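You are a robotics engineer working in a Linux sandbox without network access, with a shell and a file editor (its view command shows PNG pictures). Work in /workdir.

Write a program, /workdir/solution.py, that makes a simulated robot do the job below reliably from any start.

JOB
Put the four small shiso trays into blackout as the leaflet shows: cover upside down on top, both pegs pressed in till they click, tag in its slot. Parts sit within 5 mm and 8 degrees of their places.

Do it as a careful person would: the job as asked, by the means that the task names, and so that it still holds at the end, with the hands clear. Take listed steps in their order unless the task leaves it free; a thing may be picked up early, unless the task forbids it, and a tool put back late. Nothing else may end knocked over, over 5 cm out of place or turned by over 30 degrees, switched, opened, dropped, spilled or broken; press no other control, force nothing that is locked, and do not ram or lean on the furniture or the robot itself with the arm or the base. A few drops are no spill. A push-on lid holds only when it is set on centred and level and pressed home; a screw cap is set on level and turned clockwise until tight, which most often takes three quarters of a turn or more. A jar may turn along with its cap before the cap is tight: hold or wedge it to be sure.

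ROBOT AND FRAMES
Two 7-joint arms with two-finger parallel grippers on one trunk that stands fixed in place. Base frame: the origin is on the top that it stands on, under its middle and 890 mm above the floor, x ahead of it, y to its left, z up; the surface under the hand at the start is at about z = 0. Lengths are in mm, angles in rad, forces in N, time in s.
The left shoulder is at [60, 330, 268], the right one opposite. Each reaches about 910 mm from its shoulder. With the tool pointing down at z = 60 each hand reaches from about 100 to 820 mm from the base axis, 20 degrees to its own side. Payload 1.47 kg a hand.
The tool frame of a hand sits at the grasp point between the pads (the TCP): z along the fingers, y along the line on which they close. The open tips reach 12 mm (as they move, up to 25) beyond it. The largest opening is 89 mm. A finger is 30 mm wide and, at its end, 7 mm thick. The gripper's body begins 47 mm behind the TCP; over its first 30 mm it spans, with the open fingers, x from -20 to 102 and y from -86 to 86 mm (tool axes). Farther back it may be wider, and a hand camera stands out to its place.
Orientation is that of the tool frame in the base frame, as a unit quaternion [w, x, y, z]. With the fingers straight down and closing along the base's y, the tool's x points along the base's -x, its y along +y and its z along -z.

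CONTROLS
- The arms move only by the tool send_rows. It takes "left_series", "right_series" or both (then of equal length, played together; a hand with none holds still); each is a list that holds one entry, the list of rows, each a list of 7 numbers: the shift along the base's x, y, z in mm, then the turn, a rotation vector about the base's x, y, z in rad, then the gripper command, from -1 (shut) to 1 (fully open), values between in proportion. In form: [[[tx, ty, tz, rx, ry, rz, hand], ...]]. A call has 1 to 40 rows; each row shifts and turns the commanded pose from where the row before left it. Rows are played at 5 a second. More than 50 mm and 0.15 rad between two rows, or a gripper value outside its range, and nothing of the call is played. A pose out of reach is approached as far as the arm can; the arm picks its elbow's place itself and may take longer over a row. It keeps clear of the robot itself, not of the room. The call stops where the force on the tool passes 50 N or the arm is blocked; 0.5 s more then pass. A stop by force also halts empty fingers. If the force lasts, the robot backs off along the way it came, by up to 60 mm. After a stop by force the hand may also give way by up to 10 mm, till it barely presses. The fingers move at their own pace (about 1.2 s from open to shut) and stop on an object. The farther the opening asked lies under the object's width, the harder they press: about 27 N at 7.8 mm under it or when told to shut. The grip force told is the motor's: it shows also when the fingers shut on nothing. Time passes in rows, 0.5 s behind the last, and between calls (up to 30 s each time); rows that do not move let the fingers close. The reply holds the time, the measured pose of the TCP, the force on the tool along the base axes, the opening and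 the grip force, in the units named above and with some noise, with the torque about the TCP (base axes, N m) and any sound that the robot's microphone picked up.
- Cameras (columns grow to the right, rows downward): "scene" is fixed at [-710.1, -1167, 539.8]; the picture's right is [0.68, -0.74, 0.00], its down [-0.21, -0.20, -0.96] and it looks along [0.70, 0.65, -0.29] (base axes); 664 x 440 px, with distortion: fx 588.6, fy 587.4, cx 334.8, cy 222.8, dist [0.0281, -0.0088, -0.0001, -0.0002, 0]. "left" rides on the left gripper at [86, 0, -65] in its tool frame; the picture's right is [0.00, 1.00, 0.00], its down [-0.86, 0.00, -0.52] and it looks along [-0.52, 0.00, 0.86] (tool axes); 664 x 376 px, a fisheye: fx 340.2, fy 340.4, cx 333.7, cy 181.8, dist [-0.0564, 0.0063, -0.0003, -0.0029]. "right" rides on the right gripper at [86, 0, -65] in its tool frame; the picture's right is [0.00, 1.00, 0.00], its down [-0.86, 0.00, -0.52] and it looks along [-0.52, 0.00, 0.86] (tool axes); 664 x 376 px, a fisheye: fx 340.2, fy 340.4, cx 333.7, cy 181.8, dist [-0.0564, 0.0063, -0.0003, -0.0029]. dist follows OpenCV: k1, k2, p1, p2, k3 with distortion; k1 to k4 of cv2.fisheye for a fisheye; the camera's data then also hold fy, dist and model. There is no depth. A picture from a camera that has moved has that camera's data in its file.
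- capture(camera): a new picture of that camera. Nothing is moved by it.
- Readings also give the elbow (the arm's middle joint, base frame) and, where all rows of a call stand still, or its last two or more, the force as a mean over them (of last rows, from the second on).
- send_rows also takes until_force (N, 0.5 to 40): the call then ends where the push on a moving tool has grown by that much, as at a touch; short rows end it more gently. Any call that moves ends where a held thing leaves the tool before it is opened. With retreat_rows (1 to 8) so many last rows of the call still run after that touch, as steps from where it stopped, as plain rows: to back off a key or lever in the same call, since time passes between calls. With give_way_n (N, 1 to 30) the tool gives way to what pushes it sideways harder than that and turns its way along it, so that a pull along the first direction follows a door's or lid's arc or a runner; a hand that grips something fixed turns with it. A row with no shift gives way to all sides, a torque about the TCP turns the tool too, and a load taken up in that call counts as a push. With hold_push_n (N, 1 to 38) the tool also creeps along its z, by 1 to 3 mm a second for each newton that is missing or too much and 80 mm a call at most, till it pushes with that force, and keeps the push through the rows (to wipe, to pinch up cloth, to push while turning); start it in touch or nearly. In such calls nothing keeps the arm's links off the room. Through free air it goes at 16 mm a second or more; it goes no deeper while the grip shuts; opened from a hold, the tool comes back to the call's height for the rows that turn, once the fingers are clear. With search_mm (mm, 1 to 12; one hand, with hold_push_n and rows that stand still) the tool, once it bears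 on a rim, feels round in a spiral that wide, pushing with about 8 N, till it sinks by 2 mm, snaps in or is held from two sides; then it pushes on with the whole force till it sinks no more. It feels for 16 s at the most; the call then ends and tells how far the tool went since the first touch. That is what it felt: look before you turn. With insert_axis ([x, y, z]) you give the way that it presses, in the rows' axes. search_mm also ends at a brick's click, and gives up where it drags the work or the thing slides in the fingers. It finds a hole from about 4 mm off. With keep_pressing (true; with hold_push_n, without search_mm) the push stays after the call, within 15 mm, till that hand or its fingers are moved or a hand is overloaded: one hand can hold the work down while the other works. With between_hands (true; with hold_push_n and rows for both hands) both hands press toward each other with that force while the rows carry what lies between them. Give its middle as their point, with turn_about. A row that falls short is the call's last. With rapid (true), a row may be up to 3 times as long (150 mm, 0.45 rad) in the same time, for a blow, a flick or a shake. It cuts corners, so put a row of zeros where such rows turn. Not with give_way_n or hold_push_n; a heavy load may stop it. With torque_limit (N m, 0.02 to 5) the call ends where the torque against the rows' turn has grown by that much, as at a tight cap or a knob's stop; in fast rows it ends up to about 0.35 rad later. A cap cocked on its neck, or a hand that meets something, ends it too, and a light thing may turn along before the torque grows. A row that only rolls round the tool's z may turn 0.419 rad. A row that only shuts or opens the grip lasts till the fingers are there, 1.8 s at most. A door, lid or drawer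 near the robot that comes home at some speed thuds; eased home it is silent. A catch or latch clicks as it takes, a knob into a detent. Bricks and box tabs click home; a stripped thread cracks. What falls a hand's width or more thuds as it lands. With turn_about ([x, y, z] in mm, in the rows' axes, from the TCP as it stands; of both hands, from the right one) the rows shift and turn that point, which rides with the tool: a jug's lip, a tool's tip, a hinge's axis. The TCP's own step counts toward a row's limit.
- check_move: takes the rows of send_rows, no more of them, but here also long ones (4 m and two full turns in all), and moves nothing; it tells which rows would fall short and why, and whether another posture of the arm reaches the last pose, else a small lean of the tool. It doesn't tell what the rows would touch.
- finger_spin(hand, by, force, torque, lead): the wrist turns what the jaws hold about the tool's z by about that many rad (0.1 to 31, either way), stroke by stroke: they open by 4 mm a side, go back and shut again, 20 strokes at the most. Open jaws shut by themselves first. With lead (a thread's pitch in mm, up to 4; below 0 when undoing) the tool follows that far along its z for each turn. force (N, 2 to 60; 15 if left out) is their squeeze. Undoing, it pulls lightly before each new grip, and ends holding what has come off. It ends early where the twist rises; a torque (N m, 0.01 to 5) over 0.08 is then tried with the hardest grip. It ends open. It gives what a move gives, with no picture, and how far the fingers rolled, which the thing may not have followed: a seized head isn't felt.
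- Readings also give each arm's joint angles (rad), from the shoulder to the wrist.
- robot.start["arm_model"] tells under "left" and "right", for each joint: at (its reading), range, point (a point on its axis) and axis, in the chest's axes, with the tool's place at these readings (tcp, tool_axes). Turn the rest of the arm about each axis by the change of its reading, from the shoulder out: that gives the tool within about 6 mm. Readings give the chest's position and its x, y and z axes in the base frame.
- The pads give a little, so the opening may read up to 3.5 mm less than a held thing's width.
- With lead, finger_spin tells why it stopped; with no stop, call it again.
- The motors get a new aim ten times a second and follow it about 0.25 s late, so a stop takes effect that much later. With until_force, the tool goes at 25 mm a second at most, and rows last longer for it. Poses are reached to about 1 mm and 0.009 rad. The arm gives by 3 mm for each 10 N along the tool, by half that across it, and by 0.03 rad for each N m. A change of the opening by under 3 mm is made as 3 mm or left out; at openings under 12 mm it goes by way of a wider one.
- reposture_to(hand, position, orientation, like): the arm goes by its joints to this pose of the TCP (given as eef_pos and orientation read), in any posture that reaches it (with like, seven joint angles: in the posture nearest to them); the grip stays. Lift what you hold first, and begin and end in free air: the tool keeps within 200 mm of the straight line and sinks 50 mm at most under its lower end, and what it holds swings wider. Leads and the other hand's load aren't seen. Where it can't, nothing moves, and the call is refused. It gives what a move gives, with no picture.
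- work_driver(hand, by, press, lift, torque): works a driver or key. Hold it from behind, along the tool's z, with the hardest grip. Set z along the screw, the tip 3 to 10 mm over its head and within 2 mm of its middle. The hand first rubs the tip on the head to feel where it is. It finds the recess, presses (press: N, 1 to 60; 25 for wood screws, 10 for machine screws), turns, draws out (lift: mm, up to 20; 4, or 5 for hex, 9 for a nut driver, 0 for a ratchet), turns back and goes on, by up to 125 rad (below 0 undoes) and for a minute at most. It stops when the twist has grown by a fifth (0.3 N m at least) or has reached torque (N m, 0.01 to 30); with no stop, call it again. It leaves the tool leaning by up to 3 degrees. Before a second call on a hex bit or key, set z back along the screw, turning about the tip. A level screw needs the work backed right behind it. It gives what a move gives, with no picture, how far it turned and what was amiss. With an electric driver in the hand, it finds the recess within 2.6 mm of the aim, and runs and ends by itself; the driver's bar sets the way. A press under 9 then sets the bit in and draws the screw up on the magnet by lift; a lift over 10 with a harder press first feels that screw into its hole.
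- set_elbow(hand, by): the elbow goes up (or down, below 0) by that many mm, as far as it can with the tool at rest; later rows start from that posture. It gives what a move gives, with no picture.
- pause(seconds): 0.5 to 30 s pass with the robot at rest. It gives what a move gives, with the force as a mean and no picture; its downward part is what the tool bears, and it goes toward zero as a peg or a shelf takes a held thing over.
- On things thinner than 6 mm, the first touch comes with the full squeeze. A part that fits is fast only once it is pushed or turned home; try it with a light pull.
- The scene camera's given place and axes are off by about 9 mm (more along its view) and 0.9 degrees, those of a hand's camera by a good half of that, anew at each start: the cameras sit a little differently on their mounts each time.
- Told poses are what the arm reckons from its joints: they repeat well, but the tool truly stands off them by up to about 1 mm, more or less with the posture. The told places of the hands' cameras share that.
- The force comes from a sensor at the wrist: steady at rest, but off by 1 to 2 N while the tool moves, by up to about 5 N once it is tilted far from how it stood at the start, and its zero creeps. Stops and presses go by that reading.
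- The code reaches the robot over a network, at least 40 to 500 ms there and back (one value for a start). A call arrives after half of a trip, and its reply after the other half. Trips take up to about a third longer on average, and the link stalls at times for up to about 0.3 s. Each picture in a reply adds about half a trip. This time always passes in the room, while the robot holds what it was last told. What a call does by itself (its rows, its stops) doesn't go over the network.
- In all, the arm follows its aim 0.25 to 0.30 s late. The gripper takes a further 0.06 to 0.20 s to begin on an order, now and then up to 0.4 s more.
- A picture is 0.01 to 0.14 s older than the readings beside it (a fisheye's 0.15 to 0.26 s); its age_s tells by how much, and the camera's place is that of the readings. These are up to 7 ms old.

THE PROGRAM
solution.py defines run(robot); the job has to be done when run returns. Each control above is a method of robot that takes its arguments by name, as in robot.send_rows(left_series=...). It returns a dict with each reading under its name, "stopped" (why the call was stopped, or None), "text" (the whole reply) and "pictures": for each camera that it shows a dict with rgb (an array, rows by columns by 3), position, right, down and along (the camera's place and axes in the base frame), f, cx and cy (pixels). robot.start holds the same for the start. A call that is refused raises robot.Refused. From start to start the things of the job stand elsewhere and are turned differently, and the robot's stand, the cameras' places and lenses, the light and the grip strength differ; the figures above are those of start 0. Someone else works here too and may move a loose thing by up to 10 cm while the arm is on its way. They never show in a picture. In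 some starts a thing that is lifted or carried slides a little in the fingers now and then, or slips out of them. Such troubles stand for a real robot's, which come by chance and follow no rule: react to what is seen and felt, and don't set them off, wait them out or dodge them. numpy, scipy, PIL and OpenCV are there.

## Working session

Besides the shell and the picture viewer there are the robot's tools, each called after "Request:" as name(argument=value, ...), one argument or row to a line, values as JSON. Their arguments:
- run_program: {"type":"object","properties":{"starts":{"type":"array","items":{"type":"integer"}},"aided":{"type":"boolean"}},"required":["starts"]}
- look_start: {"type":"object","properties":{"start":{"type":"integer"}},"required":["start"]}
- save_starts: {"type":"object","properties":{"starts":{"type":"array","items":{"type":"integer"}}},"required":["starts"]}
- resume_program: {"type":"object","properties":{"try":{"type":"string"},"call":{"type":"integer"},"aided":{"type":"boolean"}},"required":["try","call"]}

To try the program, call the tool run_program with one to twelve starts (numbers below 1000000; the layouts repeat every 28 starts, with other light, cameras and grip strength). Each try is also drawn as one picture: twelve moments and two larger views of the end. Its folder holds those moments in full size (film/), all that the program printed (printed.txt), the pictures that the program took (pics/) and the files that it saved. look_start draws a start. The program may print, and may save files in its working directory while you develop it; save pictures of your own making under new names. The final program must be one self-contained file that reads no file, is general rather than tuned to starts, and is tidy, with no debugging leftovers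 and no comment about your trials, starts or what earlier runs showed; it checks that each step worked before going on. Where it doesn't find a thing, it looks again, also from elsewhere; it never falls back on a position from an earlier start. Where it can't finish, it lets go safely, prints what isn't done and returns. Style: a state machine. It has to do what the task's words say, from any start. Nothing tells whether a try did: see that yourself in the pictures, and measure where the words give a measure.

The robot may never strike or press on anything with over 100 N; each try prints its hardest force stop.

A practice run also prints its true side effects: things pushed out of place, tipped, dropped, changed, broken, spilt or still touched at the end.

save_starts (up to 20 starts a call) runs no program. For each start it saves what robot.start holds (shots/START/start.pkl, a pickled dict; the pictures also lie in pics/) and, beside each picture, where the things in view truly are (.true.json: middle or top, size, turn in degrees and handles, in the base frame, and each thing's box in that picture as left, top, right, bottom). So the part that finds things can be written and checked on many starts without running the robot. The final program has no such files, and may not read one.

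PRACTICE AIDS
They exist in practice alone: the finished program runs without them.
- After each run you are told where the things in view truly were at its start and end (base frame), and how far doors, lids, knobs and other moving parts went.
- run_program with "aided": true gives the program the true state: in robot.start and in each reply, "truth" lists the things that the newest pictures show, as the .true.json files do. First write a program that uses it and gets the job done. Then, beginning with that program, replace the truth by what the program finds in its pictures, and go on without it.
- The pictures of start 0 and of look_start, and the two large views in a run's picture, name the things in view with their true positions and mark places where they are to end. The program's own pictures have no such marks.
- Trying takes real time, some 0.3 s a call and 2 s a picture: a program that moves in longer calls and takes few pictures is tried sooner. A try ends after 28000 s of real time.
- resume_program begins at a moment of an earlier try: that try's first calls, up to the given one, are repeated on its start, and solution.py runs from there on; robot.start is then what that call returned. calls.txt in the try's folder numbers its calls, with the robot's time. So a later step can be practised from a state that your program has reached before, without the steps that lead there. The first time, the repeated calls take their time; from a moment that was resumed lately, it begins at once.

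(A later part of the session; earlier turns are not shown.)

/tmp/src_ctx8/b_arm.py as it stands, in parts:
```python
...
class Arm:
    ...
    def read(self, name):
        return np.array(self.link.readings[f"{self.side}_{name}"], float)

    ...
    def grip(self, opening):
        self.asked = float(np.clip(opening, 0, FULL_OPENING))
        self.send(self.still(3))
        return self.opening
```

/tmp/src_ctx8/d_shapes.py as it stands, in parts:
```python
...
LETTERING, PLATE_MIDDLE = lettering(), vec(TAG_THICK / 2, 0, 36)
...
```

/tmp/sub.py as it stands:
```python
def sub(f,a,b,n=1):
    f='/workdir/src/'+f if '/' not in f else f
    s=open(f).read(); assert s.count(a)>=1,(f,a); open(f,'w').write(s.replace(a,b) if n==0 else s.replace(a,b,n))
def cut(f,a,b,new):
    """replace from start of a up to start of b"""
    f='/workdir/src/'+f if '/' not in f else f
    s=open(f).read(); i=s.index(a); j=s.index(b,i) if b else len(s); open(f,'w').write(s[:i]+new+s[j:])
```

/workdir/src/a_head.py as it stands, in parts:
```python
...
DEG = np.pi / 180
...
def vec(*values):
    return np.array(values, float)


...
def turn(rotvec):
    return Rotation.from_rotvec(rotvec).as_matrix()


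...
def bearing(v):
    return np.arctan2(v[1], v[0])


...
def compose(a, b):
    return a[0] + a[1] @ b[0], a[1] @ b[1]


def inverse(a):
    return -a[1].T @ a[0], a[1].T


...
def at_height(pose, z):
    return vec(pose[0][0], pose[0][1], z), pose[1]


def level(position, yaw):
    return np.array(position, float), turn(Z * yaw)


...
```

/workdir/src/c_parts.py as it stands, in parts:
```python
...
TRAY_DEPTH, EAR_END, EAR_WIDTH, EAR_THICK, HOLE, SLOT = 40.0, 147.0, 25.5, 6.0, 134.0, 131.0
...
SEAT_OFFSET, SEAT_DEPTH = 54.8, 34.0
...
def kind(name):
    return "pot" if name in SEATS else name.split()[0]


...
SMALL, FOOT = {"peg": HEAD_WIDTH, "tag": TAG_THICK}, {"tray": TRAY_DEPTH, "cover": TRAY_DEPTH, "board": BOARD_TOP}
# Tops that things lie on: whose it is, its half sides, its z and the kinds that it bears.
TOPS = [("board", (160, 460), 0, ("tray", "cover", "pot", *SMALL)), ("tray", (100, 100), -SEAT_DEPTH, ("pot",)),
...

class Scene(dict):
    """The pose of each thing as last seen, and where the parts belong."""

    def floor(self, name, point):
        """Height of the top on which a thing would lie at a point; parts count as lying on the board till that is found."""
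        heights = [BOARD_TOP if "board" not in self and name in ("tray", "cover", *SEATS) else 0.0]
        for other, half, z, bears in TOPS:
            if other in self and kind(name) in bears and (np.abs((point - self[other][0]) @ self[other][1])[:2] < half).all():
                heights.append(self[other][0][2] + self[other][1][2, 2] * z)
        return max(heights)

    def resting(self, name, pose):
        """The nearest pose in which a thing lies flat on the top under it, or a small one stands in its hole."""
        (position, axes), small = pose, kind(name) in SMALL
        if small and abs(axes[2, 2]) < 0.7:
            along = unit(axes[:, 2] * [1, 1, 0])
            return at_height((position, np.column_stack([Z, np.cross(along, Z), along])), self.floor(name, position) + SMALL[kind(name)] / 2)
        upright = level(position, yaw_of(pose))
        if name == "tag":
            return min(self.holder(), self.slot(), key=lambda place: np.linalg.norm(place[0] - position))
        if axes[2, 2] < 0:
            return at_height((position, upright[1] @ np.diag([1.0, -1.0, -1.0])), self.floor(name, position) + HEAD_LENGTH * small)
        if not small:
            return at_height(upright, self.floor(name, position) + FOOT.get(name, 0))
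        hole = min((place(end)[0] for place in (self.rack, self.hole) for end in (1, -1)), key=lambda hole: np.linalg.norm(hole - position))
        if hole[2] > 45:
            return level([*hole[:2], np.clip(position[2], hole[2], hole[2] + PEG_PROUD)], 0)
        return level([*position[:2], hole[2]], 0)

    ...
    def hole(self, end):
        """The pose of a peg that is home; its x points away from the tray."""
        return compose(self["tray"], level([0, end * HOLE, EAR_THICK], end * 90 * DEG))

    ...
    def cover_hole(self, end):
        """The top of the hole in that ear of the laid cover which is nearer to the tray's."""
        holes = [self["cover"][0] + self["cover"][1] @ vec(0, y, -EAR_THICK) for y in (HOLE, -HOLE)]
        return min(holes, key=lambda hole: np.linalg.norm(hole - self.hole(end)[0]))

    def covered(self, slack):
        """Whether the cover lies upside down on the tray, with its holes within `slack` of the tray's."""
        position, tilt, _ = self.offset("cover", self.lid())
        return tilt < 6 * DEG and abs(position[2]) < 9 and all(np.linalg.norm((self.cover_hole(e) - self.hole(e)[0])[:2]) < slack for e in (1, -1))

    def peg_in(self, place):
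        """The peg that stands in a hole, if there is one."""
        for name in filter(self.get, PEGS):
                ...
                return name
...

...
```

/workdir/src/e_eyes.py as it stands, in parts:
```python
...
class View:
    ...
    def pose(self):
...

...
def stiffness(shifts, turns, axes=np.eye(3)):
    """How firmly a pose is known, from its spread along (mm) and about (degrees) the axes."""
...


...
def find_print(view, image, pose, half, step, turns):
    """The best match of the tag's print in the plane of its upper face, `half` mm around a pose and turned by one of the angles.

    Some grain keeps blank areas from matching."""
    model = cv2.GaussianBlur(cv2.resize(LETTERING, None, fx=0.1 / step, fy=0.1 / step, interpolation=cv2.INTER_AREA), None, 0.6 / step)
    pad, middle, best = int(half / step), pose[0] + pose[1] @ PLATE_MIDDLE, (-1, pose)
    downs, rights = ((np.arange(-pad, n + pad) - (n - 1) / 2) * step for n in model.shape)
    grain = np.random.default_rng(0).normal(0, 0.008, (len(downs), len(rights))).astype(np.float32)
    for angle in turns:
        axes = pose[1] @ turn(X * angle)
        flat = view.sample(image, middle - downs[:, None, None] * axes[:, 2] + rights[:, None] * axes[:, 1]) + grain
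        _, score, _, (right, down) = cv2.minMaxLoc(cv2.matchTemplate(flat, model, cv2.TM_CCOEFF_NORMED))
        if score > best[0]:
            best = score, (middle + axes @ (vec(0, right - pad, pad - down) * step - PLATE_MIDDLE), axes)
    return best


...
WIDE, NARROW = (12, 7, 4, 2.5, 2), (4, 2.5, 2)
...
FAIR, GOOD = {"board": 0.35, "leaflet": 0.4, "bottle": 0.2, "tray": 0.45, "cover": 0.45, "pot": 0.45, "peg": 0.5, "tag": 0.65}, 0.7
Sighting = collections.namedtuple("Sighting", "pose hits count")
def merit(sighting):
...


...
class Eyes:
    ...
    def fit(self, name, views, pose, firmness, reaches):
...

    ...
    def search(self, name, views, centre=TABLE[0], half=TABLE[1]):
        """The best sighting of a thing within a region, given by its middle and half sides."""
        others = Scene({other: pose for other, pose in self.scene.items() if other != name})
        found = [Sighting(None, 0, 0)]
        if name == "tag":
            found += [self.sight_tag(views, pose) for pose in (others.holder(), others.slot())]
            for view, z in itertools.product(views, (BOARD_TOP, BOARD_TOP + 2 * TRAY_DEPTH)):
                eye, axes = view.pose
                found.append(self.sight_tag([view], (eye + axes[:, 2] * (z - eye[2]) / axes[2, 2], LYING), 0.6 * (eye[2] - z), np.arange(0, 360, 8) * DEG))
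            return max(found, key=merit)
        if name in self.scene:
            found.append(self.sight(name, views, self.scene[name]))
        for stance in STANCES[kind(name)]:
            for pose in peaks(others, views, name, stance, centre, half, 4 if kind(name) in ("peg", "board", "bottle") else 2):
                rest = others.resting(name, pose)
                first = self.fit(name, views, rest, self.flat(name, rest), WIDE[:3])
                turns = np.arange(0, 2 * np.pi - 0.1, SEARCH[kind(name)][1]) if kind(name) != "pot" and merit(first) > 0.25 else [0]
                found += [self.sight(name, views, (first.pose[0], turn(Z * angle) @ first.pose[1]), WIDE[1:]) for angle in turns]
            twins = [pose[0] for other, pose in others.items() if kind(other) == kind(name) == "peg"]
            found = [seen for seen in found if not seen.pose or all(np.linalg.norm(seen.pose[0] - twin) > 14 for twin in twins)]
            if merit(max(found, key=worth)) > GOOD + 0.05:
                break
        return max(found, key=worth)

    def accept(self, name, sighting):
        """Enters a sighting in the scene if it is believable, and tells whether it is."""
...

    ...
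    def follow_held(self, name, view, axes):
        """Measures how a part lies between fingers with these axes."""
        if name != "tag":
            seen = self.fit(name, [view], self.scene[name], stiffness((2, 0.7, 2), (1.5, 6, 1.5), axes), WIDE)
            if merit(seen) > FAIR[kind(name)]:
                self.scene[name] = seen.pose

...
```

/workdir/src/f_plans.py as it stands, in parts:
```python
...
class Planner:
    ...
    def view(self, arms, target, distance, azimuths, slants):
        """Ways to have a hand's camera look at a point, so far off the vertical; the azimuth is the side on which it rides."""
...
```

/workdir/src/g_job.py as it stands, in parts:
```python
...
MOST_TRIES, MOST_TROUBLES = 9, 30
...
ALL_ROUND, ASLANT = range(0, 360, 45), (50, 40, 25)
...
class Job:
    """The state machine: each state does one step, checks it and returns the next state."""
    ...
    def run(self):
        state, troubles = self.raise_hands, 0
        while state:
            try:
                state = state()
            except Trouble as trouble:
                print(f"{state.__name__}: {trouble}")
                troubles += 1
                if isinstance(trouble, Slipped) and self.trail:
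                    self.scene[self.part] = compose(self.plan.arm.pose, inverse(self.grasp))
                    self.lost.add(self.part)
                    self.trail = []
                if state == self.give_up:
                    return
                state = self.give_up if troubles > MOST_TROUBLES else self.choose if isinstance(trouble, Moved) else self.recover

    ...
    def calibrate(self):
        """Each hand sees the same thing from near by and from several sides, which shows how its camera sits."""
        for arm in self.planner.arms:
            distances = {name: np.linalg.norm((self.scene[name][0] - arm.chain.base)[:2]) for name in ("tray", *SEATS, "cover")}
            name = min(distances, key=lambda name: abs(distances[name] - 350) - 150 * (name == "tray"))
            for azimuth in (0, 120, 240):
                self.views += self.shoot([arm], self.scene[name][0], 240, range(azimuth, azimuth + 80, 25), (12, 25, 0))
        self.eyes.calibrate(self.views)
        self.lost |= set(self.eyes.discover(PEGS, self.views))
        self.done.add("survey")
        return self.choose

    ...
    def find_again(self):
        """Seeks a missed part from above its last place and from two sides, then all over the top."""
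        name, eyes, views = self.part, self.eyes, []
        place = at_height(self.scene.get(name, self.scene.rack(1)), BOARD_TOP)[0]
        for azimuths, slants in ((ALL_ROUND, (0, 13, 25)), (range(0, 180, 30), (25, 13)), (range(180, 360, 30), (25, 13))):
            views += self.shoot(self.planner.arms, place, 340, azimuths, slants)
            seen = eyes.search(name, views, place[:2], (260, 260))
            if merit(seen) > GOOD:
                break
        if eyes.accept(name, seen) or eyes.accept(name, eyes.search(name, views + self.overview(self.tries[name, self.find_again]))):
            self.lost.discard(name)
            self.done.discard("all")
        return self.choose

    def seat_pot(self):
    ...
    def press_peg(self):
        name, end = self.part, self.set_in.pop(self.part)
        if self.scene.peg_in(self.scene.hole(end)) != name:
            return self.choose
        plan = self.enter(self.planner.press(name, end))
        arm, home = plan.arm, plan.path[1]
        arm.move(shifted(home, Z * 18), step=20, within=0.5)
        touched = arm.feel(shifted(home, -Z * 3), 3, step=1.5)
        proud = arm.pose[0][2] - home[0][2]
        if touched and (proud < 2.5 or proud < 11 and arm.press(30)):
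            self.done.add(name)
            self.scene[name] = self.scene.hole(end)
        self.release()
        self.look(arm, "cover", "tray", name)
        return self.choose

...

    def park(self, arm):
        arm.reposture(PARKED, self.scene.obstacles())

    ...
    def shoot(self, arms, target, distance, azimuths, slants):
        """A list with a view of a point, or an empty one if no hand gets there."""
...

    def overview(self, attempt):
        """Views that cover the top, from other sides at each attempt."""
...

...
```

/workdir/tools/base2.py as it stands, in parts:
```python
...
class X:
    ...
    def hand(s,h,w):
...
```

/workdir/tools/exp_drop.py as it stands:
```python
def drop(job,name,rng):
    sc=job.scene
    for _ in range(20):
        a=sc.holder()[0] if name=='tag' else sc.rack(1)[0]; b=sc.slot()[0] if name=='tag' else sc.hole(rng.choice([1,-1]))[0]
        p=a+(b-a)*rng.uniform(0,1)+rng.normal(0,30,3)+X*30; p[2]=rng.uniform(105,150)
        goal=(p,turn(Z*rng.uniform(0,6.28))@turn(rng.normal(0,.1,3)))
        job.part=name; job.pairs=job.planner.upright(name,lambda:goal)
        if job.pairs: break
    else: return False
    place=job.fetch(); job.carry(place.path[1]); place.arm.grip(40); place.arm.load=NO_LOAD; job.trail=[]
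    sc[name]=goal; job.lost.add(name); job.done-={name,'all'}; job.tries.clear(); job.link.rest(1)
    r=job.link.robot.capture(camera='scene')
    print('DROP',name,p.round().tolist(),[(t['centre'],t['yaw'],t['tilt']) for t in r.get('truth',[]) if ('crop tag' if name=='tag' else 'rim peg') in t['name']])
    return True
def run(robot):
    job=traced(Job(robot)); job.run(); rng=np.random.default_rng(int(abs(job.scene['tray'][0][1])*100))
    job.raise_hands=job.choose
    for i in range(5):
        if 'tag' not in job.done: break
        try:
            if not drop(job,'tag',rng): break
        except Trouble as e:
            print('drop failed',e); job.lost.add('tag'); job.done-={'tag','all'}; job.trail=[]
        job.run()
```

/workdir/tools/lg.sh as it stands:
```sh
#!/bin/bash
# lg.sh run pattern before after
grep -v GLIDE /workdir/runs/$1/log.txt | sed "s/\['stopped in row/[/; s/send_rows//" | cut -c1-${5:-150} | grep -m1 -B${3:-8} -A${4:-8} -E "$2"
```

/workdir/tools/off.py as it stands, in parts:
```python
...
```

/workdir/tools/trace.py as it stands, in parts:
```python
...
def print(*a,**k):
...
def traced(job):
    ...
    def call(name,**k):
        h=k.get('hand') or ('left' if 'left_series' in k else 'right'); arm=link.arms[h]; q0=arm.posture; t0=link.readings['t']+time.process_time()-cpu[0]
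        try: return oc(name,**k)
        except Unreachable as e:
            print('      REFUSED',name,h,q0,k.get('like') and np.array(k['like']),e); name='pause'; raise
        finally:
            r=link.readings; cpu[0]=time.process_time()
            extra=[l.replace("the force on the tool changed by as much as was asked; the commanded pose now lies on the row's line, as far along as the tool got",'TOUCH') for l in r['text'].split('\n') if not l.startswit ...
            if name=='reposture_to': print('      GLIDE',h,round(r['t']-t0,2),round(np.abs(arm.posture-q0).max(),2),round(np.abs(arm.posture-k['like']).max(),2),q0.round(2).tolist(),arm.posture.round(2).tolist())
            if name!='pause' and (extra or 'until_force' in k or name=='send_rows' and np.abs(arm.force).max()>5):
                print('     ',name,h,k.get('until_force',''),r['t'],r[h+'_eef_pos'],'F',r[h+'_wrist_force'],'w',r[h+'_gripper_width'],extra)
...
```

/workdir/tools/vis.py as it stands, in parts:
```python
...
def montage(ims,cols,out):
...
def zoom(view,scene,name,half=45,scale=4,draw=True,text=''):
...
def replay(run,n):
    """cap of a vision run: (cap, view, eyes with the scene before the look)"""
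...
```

```bash
cd /workdir && tools/lg.sh 039_start37 "gauge_hang" 0 64 135 | grep -v "plan\|REFUSED" | sed 's/ttilt.*moved/m/' | head -56
```

```text
== gauge_hang cover 324.8
       right 3 327.1 [339.0, -318.6, 304.8] F [-0.2, 0.2, -0.4] w 25.6 [ 9 (right hand): TOUCH']
    hang -1.8112955067295402
       right 4 337.3 [339.8, -41.3, 71.7] F [-0.6, 0.0, 0.2] w 25.6 [ 6 (right hand): TOUCH']
   see 29  cover [329.2, -178.9, 48.0] yaw 176 tilt 180 ERR [-0.8, 0.1, -0.0] m 10.7
   see 30  tray [338.2, -180.9, 48.0] yaw 180 tilt 0 ERR [-1.8, -0.9, -0.0] m 1.0
   see 30  cover [328.6, -179.4, 48.0] yaw 176 tilt 180 ERR [-1.4, -0.4, -0.0] m 0.8
   see 31  tray [339.2, -180.5, 48.0] yaw 180 tilt 0 ERR [-0.8, -0.5, -0.0] m 1.1
   see 31  cover [329.1, -179.3, 48.0] yaw 176 tilt 180 ERR [-0.9, -0.3, -0.0] m 0.6
== place_peg peg 1 358.5
== peg_to_tray peg 2 358.5
   see 32  peg 2 [186.1, 54.8, 29.0] yaw 2 tilt 0 ERR [-0.9, -1.2, -0.0] m 0.8
       right 5 373.2 [185.6, 55.2, 55.8] F [0.0, 0.1, -0.3] w 25.6 []
   see 33  tray [339.2, -180.3, 48.0] yaw 180 tilt 0 ERR [-0.8, -0.3, -0.0] m 0.2
   see 33  cover [328.9, -178.6, 48.0] yaw 176 tilt 180 ERR [-1.0, 0.4, -0.0] m 0.7
   see 33  peg 2 [338.6, -315.7, 126.7] yaw -90 tilt 0 ERR [-0.4, 0.3, -3.3] m 0.0
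== seek peg 2 384.5 [ 319.56 -312.3    99.67]
       right 3 387.9 [319.4, -312.1, 101.2] F [0.0, 0.0, -0.5] w 17.2 []
       right 5 389.7 [319.4, -312.0, 94.7] F [0.1, 0.0, -0.5] w 17.2 []
== seek peg 2 391.4 [ 339.02 -314.32   93.67]
       right 5 394.3 [339.4, -313.7, 91.6] F [0.1, 0.9, -0.2] w 17.2 [ 5 (right hand): TOUCH']
       right 5 399.7 [341.3, -313.9, 88.6] F [0.1, 0.1, -0.5] w 17.2 []
   see 34  tray [338.9, -180.1, 48.0] yaw 180 tilt 0 ERR [-1.1, -0.1, -0.0] m 0.4
   see 34  cover [329.2, -178.6, 48.0] yaw 176 tilt 180 ERR [-1.8, 0.4, -0.0] m 0.3
   see 34  peg 2 [339.6, -317.0, 66.5] yaw -86 tilt 3 ERR [-1.4, -3.0, 4.5] m 6.5
== press_peg peg 2 403.9
       right 3 412.9 [339.4, -314.6, 103.0] F [-0.3, -0.2, 0.3] w 0.0 [ 11 (right hand): TOUCH']
       right  415.2 [339.8, -315.0, 103.0] F [-0.8, -0.5, 6.1] w 0.0 []
       right  416.5 [339.5, -313.9, 101.8] F [-1.7, -0.5, 8.3] w 0.0 []
       right  417.7 [339.8, -314.9, 100.7] F [-1.6, 0.0, 11.2] w 0.0 []
       right  418.9 [339.9, -314.2, 100.1] F [-2.5, -0.3, 13.4] w 0.0 []
       right  420.1 [337.8, -314.3, 95.4] F [-0.6, 0.2, 8.0] w 0.0 ['heard: snap']
   see 35  tray [339.3, -179.9, 48.0] yaw -180 tilt 0 ERR [-0.7, 0.1, -0.0] m 0.5
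   see 35  cover [329.6, -178.4, 48.0] yaw 176 tilt 180 ERR [-1.4, 0.6, -0.0] m 0.4
   see 35  peg 2 [339.1, -314.5, 55.6] yaw -90 tilt 1 ERR [-0.9, -0.5, 1.6] m 1.8
== place_peg peg 1 425.4
== shift_part peg 1 425.4
   see 36  peg 1 [169.8, -83.9, 17.0] yaw -76 tilt 90 ERR [-0.2, 0.1, 0.0] m 1.2
       left 5 445.7 [175.6, -83.3, 34.9] F [0.1, 0.1, 0.0] w 43.7 []
       left 3 462.1 [274.9, 34.1, 37.5] F [0.6, 0.3, 0.9] w 35.9 [ 6 (left hand): TOUCH']
   see 37  peg 1 [275.1, 37.3, 17.0] yaw 119 tilt 90 ERR [0.1, -0.7, -0.0] m 2.6
== place_peg peg 1 466.4
== peg_to_tray peg 1 466.4
   see 38  peg 1 [274.8, 37.6, 17.0] yaw 165 tilt 90 ERR [-0.2, -0.4, -0.0] m 0.4
       left 5 480.2 [254.4, 37.8, 37.7] F [0.3, 0.2, 0.7] w 26.0 []
   see 39  tray [339.4, -179.5, 48.0] yaw 180 tilt 0 ERR [-0.6, 0.5, -0.0] m 0.4
   see 39  cover [330.8, -179.8, 48.0] yaw 177 tilt 180 ERR [-0.2, -0.8, -0.0] m 1.9
   see 39  peg 1 [338.5, -45.6, 129.0] yaw 90 tilt 1 ERR [-0.5, 0.4, 2.0] m 2.3
== seek peg 1 491.4 [339.24 -25.69  90.01]
       left 3 495.5 [338.8, -25.6, 93.0] F [0.1, 0.5, -0.1] w 17.6 []
       left 5 499.5 [339.5, -26.1, 85.2] F [0.1, 0.3, -0.3] w 17.6 []
== seek peg 1 500.7 [339.69 -25.08  84.  ]
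       left 5 504.9 [339.9, -24.8, 81.0] F [0.8, -0.4, -2.1] w 17.6 [ 6 (left hand): TOUCH']
   see 40  tray [339.7, -178.9, 48.0] yaw 180 tilt 0 ERR [-0.3, 1.1, -0.0] m 0.6
   see 40  cover [330.3, -179.2, 49.6] yaw -4 tilt 179 ERR [-1.0, -0.4, 1.6] m 1.8
```

```bash
cd /workdir && cat > /tmp/z1.py <<'E'
exec(open('/workdir/tools/vis.py').read())
ims=[]
for n in (32,33,34):
    c,v,e,arm=replay('039_start37',n); name='peg 2'
    print([ (t['centre'],t['tilt']) for t in c['truth'] if 'rim peg' in t['name']],e.scene[name][0],arm.pose[0],arm.opening)
    if n==33:
        s=e.fit(name,[v],e.scene[name],stiffness((2, 0.7, 2), (1.5, 6, 1.5), arm.pose[1]),WIDE); print(merit(s),s.count,s.pose[0]); 
        ims.append(zoom(v,e.scene,name,half=60,scale=3,text='prior')); e.scene[name]=s.pose
    ims.append(zoom(v,e.scene,name,half=60,scale=3,text=str(n)))
montage(ims,4,'/workdir/view/m.png')
E
python3 /tmp/z1.py
```

```text
[([187.0, 56.0, 29.0], 0), ([170.0, -84.0, 17.0], 90)] [186.28  55.53  28.99] [186.5  56.2 121.8] 25.6
[([339.0, -316.0, 130.0], 0), ([170.0, -84.0, 17.0], 90)] [ 338.56 -315.7   126.73] [ 338.6 -315.5  154.4] 17.2
0.44768760015744824 41 [ 338.38 -315.89  129.58]
[([341.0, -314.0, 62.0], 3), ([170.0, -84.0, 17.0], 90)] [ 341.22 -313.9    60.93] [ 340.7 -314.5  153.6] 26.0
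```

View /workdir/view/m.png

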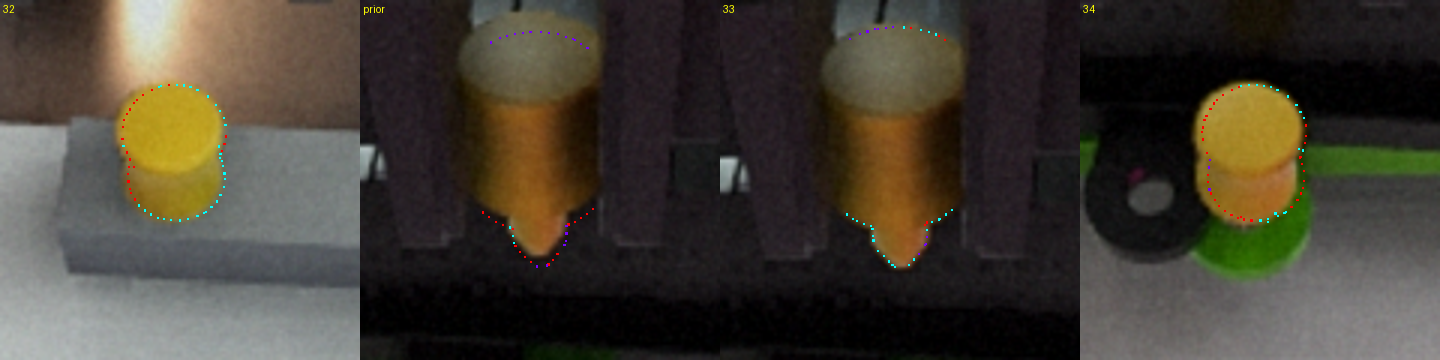

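```bash
cd /workdir && cat > /tmp/e4.py <<'E'
exec(open('/tmp/sub.py').read())
sub('e_eyes.py','''            if merit(seen) > FAIR[kind(name)]:
                self.scene[name] = seen.pose''','''            if merit(seen) > FAIR[kind(name)] / 2:
                self.scene[name] = seen.pose''')
sub('e_eyes.py','''        found = [Sighting(None, 0, 0)]
        if name == "tag":''','''        found = [Sighting(None, 0, 0)]
        if not views:
            return found[0]
        if name == "tag":''')
sub('c_parts.py','''    def covered(self, slack):''','''    def misfit(self, end):
        """How far that hole of the cover lies beside the tray's."""
        return np.linalg.norm((self.cover_hole(end) - self.hole(end)[0])[:2])

    def covered(self, slack):''')
sub('c_parts.py','''all(np.linalg.norm((self.cover_hole(e) - self.hole(e)[0])[:2]) < slack for e in (1, -1))''','''max(self.misfit(1), self.misfit(-1)) < slack''')
cut('c_parts.py','# Tops that things lie on','\n\nclass Scene','''# Tops that things lie on: whose it is, its middle, its half sides and the kinds that it bears.
TOPS = [("board", (0, 0, 0), (160, 460), ("tray", "cover", "pot", *SMALL)), ("board", (-138, 285, 20.5), (12, 50), SMALL),
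        ("tray", (0, 0, -SEAT_DEPTH), (100, 100), ("pot",)), ("tray", (0, 0, 0), (100, 100), ("cover",)),
        ("cover", (0, 0, -TRAY_DEPTH), (103, 103), SMALL)]
''')
cut('c_parts.py','        for other, half, z, bears in TOPS:','        return max(heights)','''        for other, middle, half, bears in TOPS:
            if other in self and kind(name) in bears:
                top, axes = compose(self[other], level(middle, 0))
                heights += [top[2]] * bool((np.abs((point - top) @ axes)[:2] < half).all())
''')
sub('c_parts.py','''            return at_height((position, np.column_stack([Z, np.cross(along, Z), along])), self.floor(name, position) + SMALL[kind(name)] / 2)''',
'''            floor = self.floor(name, position + along * (33 if name == "tag" else 7))
            return at_height((position, np.column_stack([Z, np.cross(along, Z), along])), floor + SMALL[kind(name)] / 2)''')
sub('g_job.py','''                    self.scene[self.part] = compose(self.plan.arm.pose, inverse(self.grasp))
                    self.lost.add(self.part)
                    self.trail = []
''','''                    self.note_drop()
''')
sub('g_job.py','''    def park(self, arm):''','''    def note_drop(self):
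        """The part that left the fingers is to be sought under the hand."""
        pose = compose(self.plan.arm.pose, inverse(self.grasp))
        self.scene[self.part] = pose if kind(self.part) in SMALL else self.scene.resting(self.part, pose)
        self.lost.add(self.part)
        self.trail = []

    def park(self, arm):''')
sub('g_job.py','''        if self.scene.peg_in(self.scene.hole(end)) != name:''','''        if self.scene.peg_in(self.scene.hole(end)) != name or self.scene.misfit(end) > 7:''')
E
python3 /tmp/e4.py; cat > /tmp/z1.py <<'E'
exec(open('/workdir/tools/vis.py').read())
fs=sorted(glob.glob('/workdir/runs/039_start35/cap_*.pkl')); ims=[]
for f in fs[-24:-19]:
    n=int(f[-7:-4]); c,v,e,arm=replay('039_start35',n); s=e.search('tag',[v]); print(n,c['names'],round(merit(s),2),s.pose[0]+s.pose[1][:,2]*25,bearing(s.pose[1][:,2])/DEG,e.scene['tag'][0])
    e.scene['tag']=(vec(203,265,6),np.eye(3)); ims.append(zoom(v,e.scene,'tag',half=70,scale=2,draw=False,text=str(n)))
montage(ims,5,'/workdir/view/m.png')
E
python3 /tmp/z1.py
```

```text
67 () 0.46 [282.66 316.27   9.5 ] -2.0 [184.35 498.1   11.81]
68 () 0.69 [184.87 497.77  36.79] 103.91671503003388 [184.35 498.1   11.81]
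69 () 0.69 [184.87 497.77  36.79] 103.91671503003388 [184.35 498.1   11.81]
70 ('board', 'tag') 0.46 [ 71.71 398.98   1.5 ] -101.0 [184.87 497.75  11.79]
71 () 0.46 [245.53 705.12   1.5 ] 136.0 [184.87 497.75  11.79]
```

View /workdir/view/m.png

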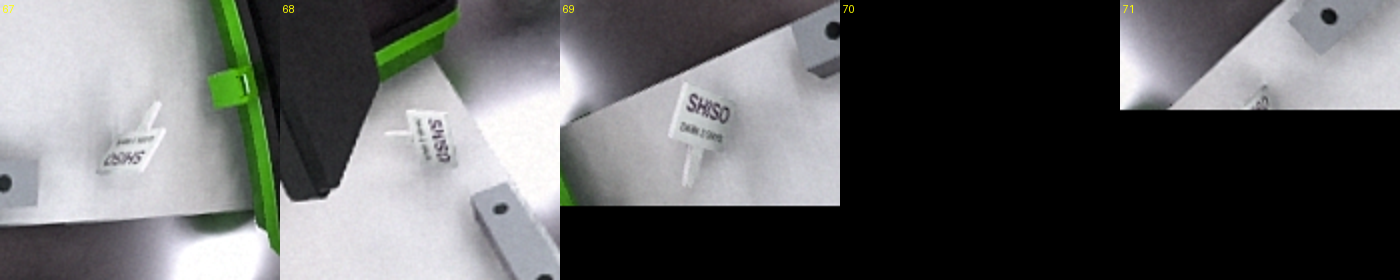

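```bash
cd /workdir && cat > /tmp/e5.py <<'E'
exec(open('/tmp/sub.py').read())
cut('g_job.py','        for azimuths, slants in ((ALL_ROUND, (0, 13, 25)), (range','        return self.choose','''        for azimuths, slants in ((ALL_ROUND, (0, 13, 25)), (range(0, 180, 30), (25, 13)), (range(180, 360, 30), (25, 13))):
            views += self.shoot(self.planner.arms, place, 340, azimuths, slants)
            seen = eyes.search(name, views, place[:2], (260, 260))
            if merit(seen) > GOOD:
                break
        else:
            seen = max(seen, eyes.search(name, views + self.overview(self.tries[name, self.find_again])), key=merit)
        if eyes.accept(name, seen):
            self.lost.discard(name)
''')
sub('e_eyes.py','''    model = cv2.GaussianBlur(cv2.resize(LETTERING, None, fx=0.1 / step, fy=0.1 / step, interpolation=cv2.INTER_AREA), None, 0.6 / step)
''','''    blur = np.linalg.norm(pose[0] - view.pose[0]) / view.f * 0.8
    model = cv2.GaussianBlur(cv2.resize(LETTERING, None, fx=0.1 / step, fy=0.1 / step, interpolation=cv2.INTER_AREA), None, blur / step)
''')
sub('/workdir/tools/exp_drop.py','@turn(rng.normal(0,.1,3))','@turn(rng.normal(0,.02,3))')
sub('/workdir/tools/exp_drop.py','place.arm.grip(40)','place.arm.grip(14)')
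sub('/workdir/tools/exp_drop.py','''    job=traced(Job(robot)); job.run();''','''    globals().update(MOST_TRIES=5)
    job=traced(Job(robot)); job.run();''')
E
python3 /tmp/e5.py; tools/mk.sh tools/trace.py tools/trace_eyes.py tools/exp_drop.py
```

```text
(no output)
```

Request:
run_program(
  starts=[36,37,38,39],
  aided=true,
)

```text
start 36: the program ran to its end; ended at 844 s after 505 calls; force stops 0; side effects: none; picture: runs/040_start36/film.png
truly, at the start (base frame, mm): square watering tray middle [324.0, -214.0, 28.0], turned -90.0 degrees; small shiso tray middle [314.0, 197.0, 40.0], turned -88.0 degrees; small shiso tray middle [415.0, 21.0, 40.0], turned 0.0 degrees; small shiso tray middle [277.0, 21.0, 40.0], turned 91.0 degrees; small shiso tray middle [467.0, 221.0, 40.0], turned 92.0 degrees; square cover tray middle [318.0, -603.0, 28.0], turned -75.0 degrees; crop tag middle [179.0, 166.0, 37.0], turned -90.0 degrees; rim peg middle [208.0, 42.0, 17.0], turned -177.0 degrees; rim peg middle [191.0, -12.0, 17.0], turned -62.0 degrees; misting bottle trigger middle [269.0, 358.0, 184.0], turned to -0.0 degrees (shut 0.0, open 20.0); blackout leaflet middle [597.0, -290.0, 133.0], turned -89.0 degrees; tray work board middle [318.0, -234.0, 17.0], turned -90.0 degrees; misting bottle middle [239.0, 363.0, 114.0], turned 170.0 degrees
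truly, at the end (base frame, mm): square watering tray middle [323.0, -214.0, 28.0], turned -90.0 degrees; square cover tray middle [330.0, -214.0, 68.0], turned 91.0 degrees; crop tag middle [179.0, 166.0, 37.0], turned -90.0 degrees; rim peg middle [332.0, -348.0, 68.0], turned 140.0 degrees; rim peg middle [337.0, -245.0, 106.0], turned -20.0 degrees; blackout leaflet middle [597.0, -290.0, 133.0], turned -89.0 degrees; tray work board middle [318.0, -234.0, 17.0], turned -90.0 degrees
truly, parts that move: misting bottle trigger turns from 0 (shut) to 20 (open) degrees: -0 at the start, -0 to -0 on the way, -0 at the end
shift_part: stopped (right hand): the held thing left the tool; the commanded pose is now the measured one
shift_part: stopped (right hand): the held thing left the tool; the commanded pose is now the measured one
peg_to_tray: the cover is out of place
lay_cover: something is not where it was
Not done: peg 1, peg 2, tag

start 37: the program ran to its end; ended at 1375 s after 916 calls; force stops 0; side effects: none; picture: runs/040_start37/film.png
truly, at the start (base frame, mm): square watering tray middle [331.0, -180.0, 28.0], turned -90.0 degrees; small shiso tray middle [285.0, 195.0, 40.0], turned -91.0 degrees; small shiso tray middle [423.0, 55.0, 40.0], turned 0.0 degrees; small shiso tray middle [285.0, 55.0, 40.0], turned 91.0 degrees; small shiso tray middle [545.0, 220.0, 32.0], turned 85.0 degrees; square cover tray middle [259.0, -502.0, 28.0], turned -179.0 degrees; crop tag middle [187.0, 200.0, 37.0], turned -90.0 degrees; rim peg middle [187.0, 56.0, 29.0], turned 15.0 degrees; rim peg middle [170.0, -84.0, 17.0], turned -179.0 degrees; misting bottle trigger middle [269.0, 358.0, 184.0], turned to -0.0 degrees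 (shut 0.0, open 20.0); misting bottle middle [239.0, 363.0, 114.0], turned 170.0 degrees; tray work board middle [325.0, -200.0, 17.0], turned -90.0 degrees; blackout leaflet middle [595.0, -200.0, 133.0], turned -90.0 degrees
truly, at the end (base frame, mm): square watering tray middle [332.0, -180.0, 28.0], turned -90.0 degrees; square cover tray middle [341.0, -180.0, 68.0], turned 90.0 degrees; crop tag middle [222.0, 11.0, 31.0], turned 156.0 degrees; rim peg middle [340.0, -314.0, 55.0], turned 10.0 degrees; rim peg middle [341.0, -46.0, 54.0], turned 114.0 degrees; misting bottle trigger middle [269.0, 358.0, 184.0], turned to -0.0 degrees (shut 0.0, open 20.0); basil microgreen tray middle [883.0, 646.0, 223.0], turned -90.0 degrees; basil base tray middle [883.0, 646.0, 209.0], turned -90.0 degrees; misting bottle middle [239.0, 363.0, 114.0], turned 170.0 degrees
truly, parts that move: misting bottle trigger turns from 0 (shut) to 20 (open) degrees: -0 at the start, -0 to -0 on the way, -0 at the end
seat_pot: stopped in row 4 (right hand): the held thing left the tool; the commanded pose is now the measured 
seat_pot: stopped in row 4 (right hand): the held thing left the tool; the commanded pose is now the measured 
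seat_pot: stopped in row 4 (right hand): the held thing left the tool; the commanded pose is now the measured 
The blackout set is complete.
DROP tag [216.0, -22.0, 111.0] [([222.0, 11.0, 31.0], 156.0, 90)]
shift_part: something is not where it was
insert_tag: something is not where it was
shift_part: something is not where it was
shift_part: something is not where it was
shift_part: the fingers missed tag
Not done: tag

start 38: the program ran to its end; ended at 1842 s after 980 calls; force stops 0; side effects: none; picture: runs/040_start38/film.png
truly, at the start (base frame, mm): square watering tray middle [331.0, -180.0, 28.0], turned -90.0 degrees; small shiso tray middle [285.0, 195.0, 40.0], turned -91.0 degrees; small shiso tray middle [423.0, 55.0, 40.0], turned 0.0 degrees; small shiso tray middle [262.0, 68.0, 40.0], turned 176.0 degrees; small shiso tray middle [427.0, 268.0, 39.0], turned -85.0 degrees; square cover tray middle [379.0, -572.0, 28.0], turned 179.0 degrees; crop tag middle [187.0, 200.0, 37.0], turned -90.0 degrees; rim peg middle [176.0, 2.0, 17.0], turned 95.0 degrees; rim peg middle [171.0, -142.0, 17.0], turned -128.0 degrees; misting bottle trigger middle [269.0, 358.0, 184.0], turned to -0.0 degrees (shut 0.0, open 20.0); misting bottle middle [239.0, 363.0, 114.0], turned 170.0 degrees; tray work board middle [325.0, -200.0, 17.0], turned -90.0 degrees; blackout leaflet middle [595.0, -200.0, 133.0], turned -90.0 degrees
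truly, at the end (base frame, mm): square watering tray middle [332.0, -179.0, 28.0], turned -90.0 degrees; square cover tray middle [342.0, -179.0, 68.0], turned 90.0 degrees; crop tag middle [212.0, 115.0, 33.0], turned 156.0 degrees; rim peg middle [340.0, -313.0, 54.0], turned -81.0 degrees; misting bottle trigger middle [269.0, 358.0, 184.0], turned to -0.0 degrees (shut 0.0, open 20.0); kale microgreen tray middle [883.0, 643.0, -29.0], turned -90.0 degrees; misting bottle middle [239.0, 363.0, 114.0], turned 170.0 degrees; kale base tray middle [883.0, 643.0, -53.0], turned -90.0 degrees
truly, parts that move: misting bottle trigger turns from 0 (shut) to 20 (open) degrees: -0 at the start, -0 to -0 on the way, -0 at the end
seat_pot: stopped in row 6 (right hand): the held thing left the tool; the commanded pose is now the measured 
lay_cover: stopped in row 15 (right hand): the held thing left the tool; the commanded pose is now the measure
peg_to_tray: stopped (left hand): the held thing left the tool; the commanded pose is now the measured one
peg_to_tray: stopped (right hand): the held thing left the tool; the commanded pose is now the measured one
shift_part: stopped in row 7 (right hand): the held thing left the tool; the commanded pose is now the measure
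The blackout set is complete.
DROP tag [211.0, 115.0, 116.0] [([212.0, 115.0, 33.0], 156.0, 2)]
shift_part: the fingers missed tag
shift_part: something is not where it was
shift_part: something is not where it was
shift_part: something is not where it was
shift_part: something is not where it was
Not done: tag

start 39: the program ran to its end; ended at 1232 s after 835 calls; force stops 0; side effects: none; picture: runs/040_start39/film.png
truly, at the start (base frame, mm): square watering tray middle [331.0, -180.0, 28.0], turned -90.0 degrees; small shiso tray middle [285.0, 195.0, 40.0], turned -91.0 degrees; small shiso tray middle [423.0, 55.0, 40.0], turned 0.0 degrees; small shiso tray middle [285.0, 55.0, 40.0], turned 91.0 degrees; small shiso tray middle [422.0, 270.0, 38.0], turned 14.0 degrees; square cover tray middle [298.0, -580.0, 28.0], turned -70.0 degrees; crop tag middle [187.0, 200.0, 37.0], turned -90.0 degrees; rim peg middle [187.0, 115.0, 29.0], turned -90.0 degrees; rim peg middle [187.0, 55.0, 29.0], turned -90.0 degrees; misting bottle trigger middle [269.0, 358.0, 184.0], turned to -0.0 degrees (shut 0.0, open 20.0); misting bottle middle [239.0, 363.0, 114.0], turned 170.0 degrees; blackout leaflet middle [604.0, -219.0, 133.0], turned -90.0 degrees; tray work board middle [325.0, -200.0, 17.0], turned -90.0 degrees
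truly, at the end (base frame, mm): square watering tray middle [331.0, -180.0, 28.0], turned -90.0 degrees; square cover tray middle [340.0, -180.0, 68.0], turned 90.0 degrees; crop tag middle [285.0, -85.0, 113.0], turned -136.0 degrees; rim peg middle [340.0, -314.0, 55.0], turned 86.0 degrees; rim peg middle [340.0, -46.0, 54.0], turned -84.0 degrees; misting bottle middle [239.0, 363.0, 114.0], turned 170.0 degrees; basil base tray middle [883.0, 646.0, 209.0], turned -90.0 degrees; basil microgreen tray middle [883.0, 646.0, 223.0], turned -90.0 degrees; kale microgreen tray middle [883.0, 644.0, -29.0], turned -90.0 degrees
truly, parts that move: misting bottle trigger turns from 0 (shut) to 20 (open) degrees: -0 at the start, -0 to -0 on the way, -0 at the end
The blackout set is complete.
DROP tag [283.0, -87.0, 149.0] [([285.0, -85.0, 113.0], -136.0, 0)]
shift_part: something is not where it was
shift_part: something is not where it was
shift_part: something is not where it was
shift_part: something is not where it was
shift_part: something is not where it was
Not done: tag
```

```bash
cd /workdir && for r in 040_start37 040_start38 040_start36; do echo $r; grep -v GLIDE runs/$r/log.txt | sed "s/send_rows//" | grep -B3 -A0 -E "^(seat_pot|lay_cover|peg_to_tray|shift_part): stopped" | grep -v "plan\|^--\|^[a-z]" | cut -c1-112; done | head -48
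```

```text
040_start37
   see 15  orange [421.9, 54.9, 8.0] yaw 90 tilt 0 ERR [-1.1, -0.1, -0.5] ttilt 0 moved 0.6
       right 5 163.8 [421.9, 55.0, 81.0] F [-0.3, -0.1, -0.1] w 43.7 []
       right  167.1 [422.3, 55.1, 167.9] F [-0.3, 0.1, 0.0] w 0.0 ['stopped in row 4 (right hand): the held thin
   see 17  orange [425.1, 51.2, 8.0] yaw 91 tilt 0 ERR [-0.9, -0.8, -0.5] ttilt 0 moved 0.8
       right 5 190.5 [424.9, 51.5, 81.3] F [-0.1, 0.0, -0.3] w 44.1 []
       right  193.8 [425.3, 50.7, 166.5] F [-0.2, -0.1, -0.6] w 0.0 ['stopped in row 4 (right hand): the held th
   see 19  orange [426.1, 51.6, 8.0] yaw 5 tilt 0 ERR [-0.9, -0.4, -0.5] ttilt 0 moved 0.1
       right 5 216.8 [425.8, 52.0, 81.3] F [-0.2, 0.1, -0.2] w 44.1 []
       right  221.7 [355.2, -37.5, 172.7] F [-0.2, -0.2, -0.3] w 0.0 ['stopped in row 4 (right hand): the held t
040_start38
   see 15  orange [422.4, 54.5, 8.0] yaw 90 tilt 0 ERR [-0.6, -0.5, -0.5] ttilt 0 moved 0.9
       right 5 207.6 [421.6, 54.4, 80.7] F [-0.1, 0.3, -0.1] w 43.7 []
       right  212.0 [422.7, 54.3, 173.2] F [0.2, 0.0, 0.0] w 0.0 ['heard: thud', 'stopped in row 6 (right hand):
   see 30  cover [378.7, -570.8, 48.0] yaw -91 tilt 0 ERR [-0.3, 1.2, -0.0] ttilt 0 moved 0.7
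       right 5 428.1 [234.4, -567.1, 60.1] F [1.9, 3.6, -1.5] w 39.9 []
       right  434.2 [366.7, -570.0, 264.1] F [2.1, 3.7, -1.6] w 0.0 ['stopped in row 15 (right hand): the held t
   see 44  peg 2 [274.7, 41.4, 17.0] yaw -80 tilt 90 ERR [-0.3, 0.4, 0.0] ttilt 90 moved 0.3
       left 5 737.1 [274.1, 61.9, 37.5] F [-0.9, 1.4, 1.2] w 26.5 []
      reposture_to left  744.5 [283.9, 49.4, 110.2] F [-0.7, 1.0, 1.1] w 0.0 ['stopped (left hand): the held thi
   see 46  peg 2 [260.1, 97.2, 17.0] yaw -72 tilt 90 ERR [0.1, 0.2, -0.0] ttilt 90 moved 0.7
       right 5 785.7 [266.3, 78.3, 38.1] F [0.5, 0.3, 1.4] w 26.0 []
      reposture_to right  792.1 [235.9, 126.0, 146.2] F [-0.3, -1.1, 1.2] w 0.0 ['heard: thud', 'stopped (right 
   see 48  peg 2 [253.7, 81.6, 17.0] yaw -52 tilt 90 ERR [0.7, 0.6, -0.0] ttilt 90 moved 0.8
       right 5 823.5 [248.6, 89.4, 35.2] F [-0.1, 0.1, 0.4] w 25.6 []
       right  827.6 [248.9, 88.5, 99.9] F [0.0, 0.0, 0.3] w 0.0 ['stopped in row 7 (right hand): the held thing 
040_start36
   see 34  peg 1 [190.6, -12.5, 17.0] yaw 128 tilt 90 ERR [-0.4, -0.5, 0.0] ttilt 90 moved 0.5
       right 5 486.4 [192.1, -15.4, 39.4] F [0.5, 0.4, -1.7] w 43.7 []
      reposture_to right  493.4 [346.7, -243.0, 149.9] F [0.0, 0.3, -1.3] w 0.0 ['stopped (right hand): the held
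   see 46  peg 2 [207.4, 42.0, 17.0] yaw 90 tilt 90 ERR [-0.6, -0.0, 0.0] ttilt 90 moved 0.5
       right 5 638.0 [206.2, 41.8, 39.3] F [-0.8, 0.0, 0.4] w 43.9 []
      reposture_to right  651.2 [274.1, -412.4, 106.6] F [0.3, 0.5, -1.8] w 0.0 ['stopped (right hand): the held
```

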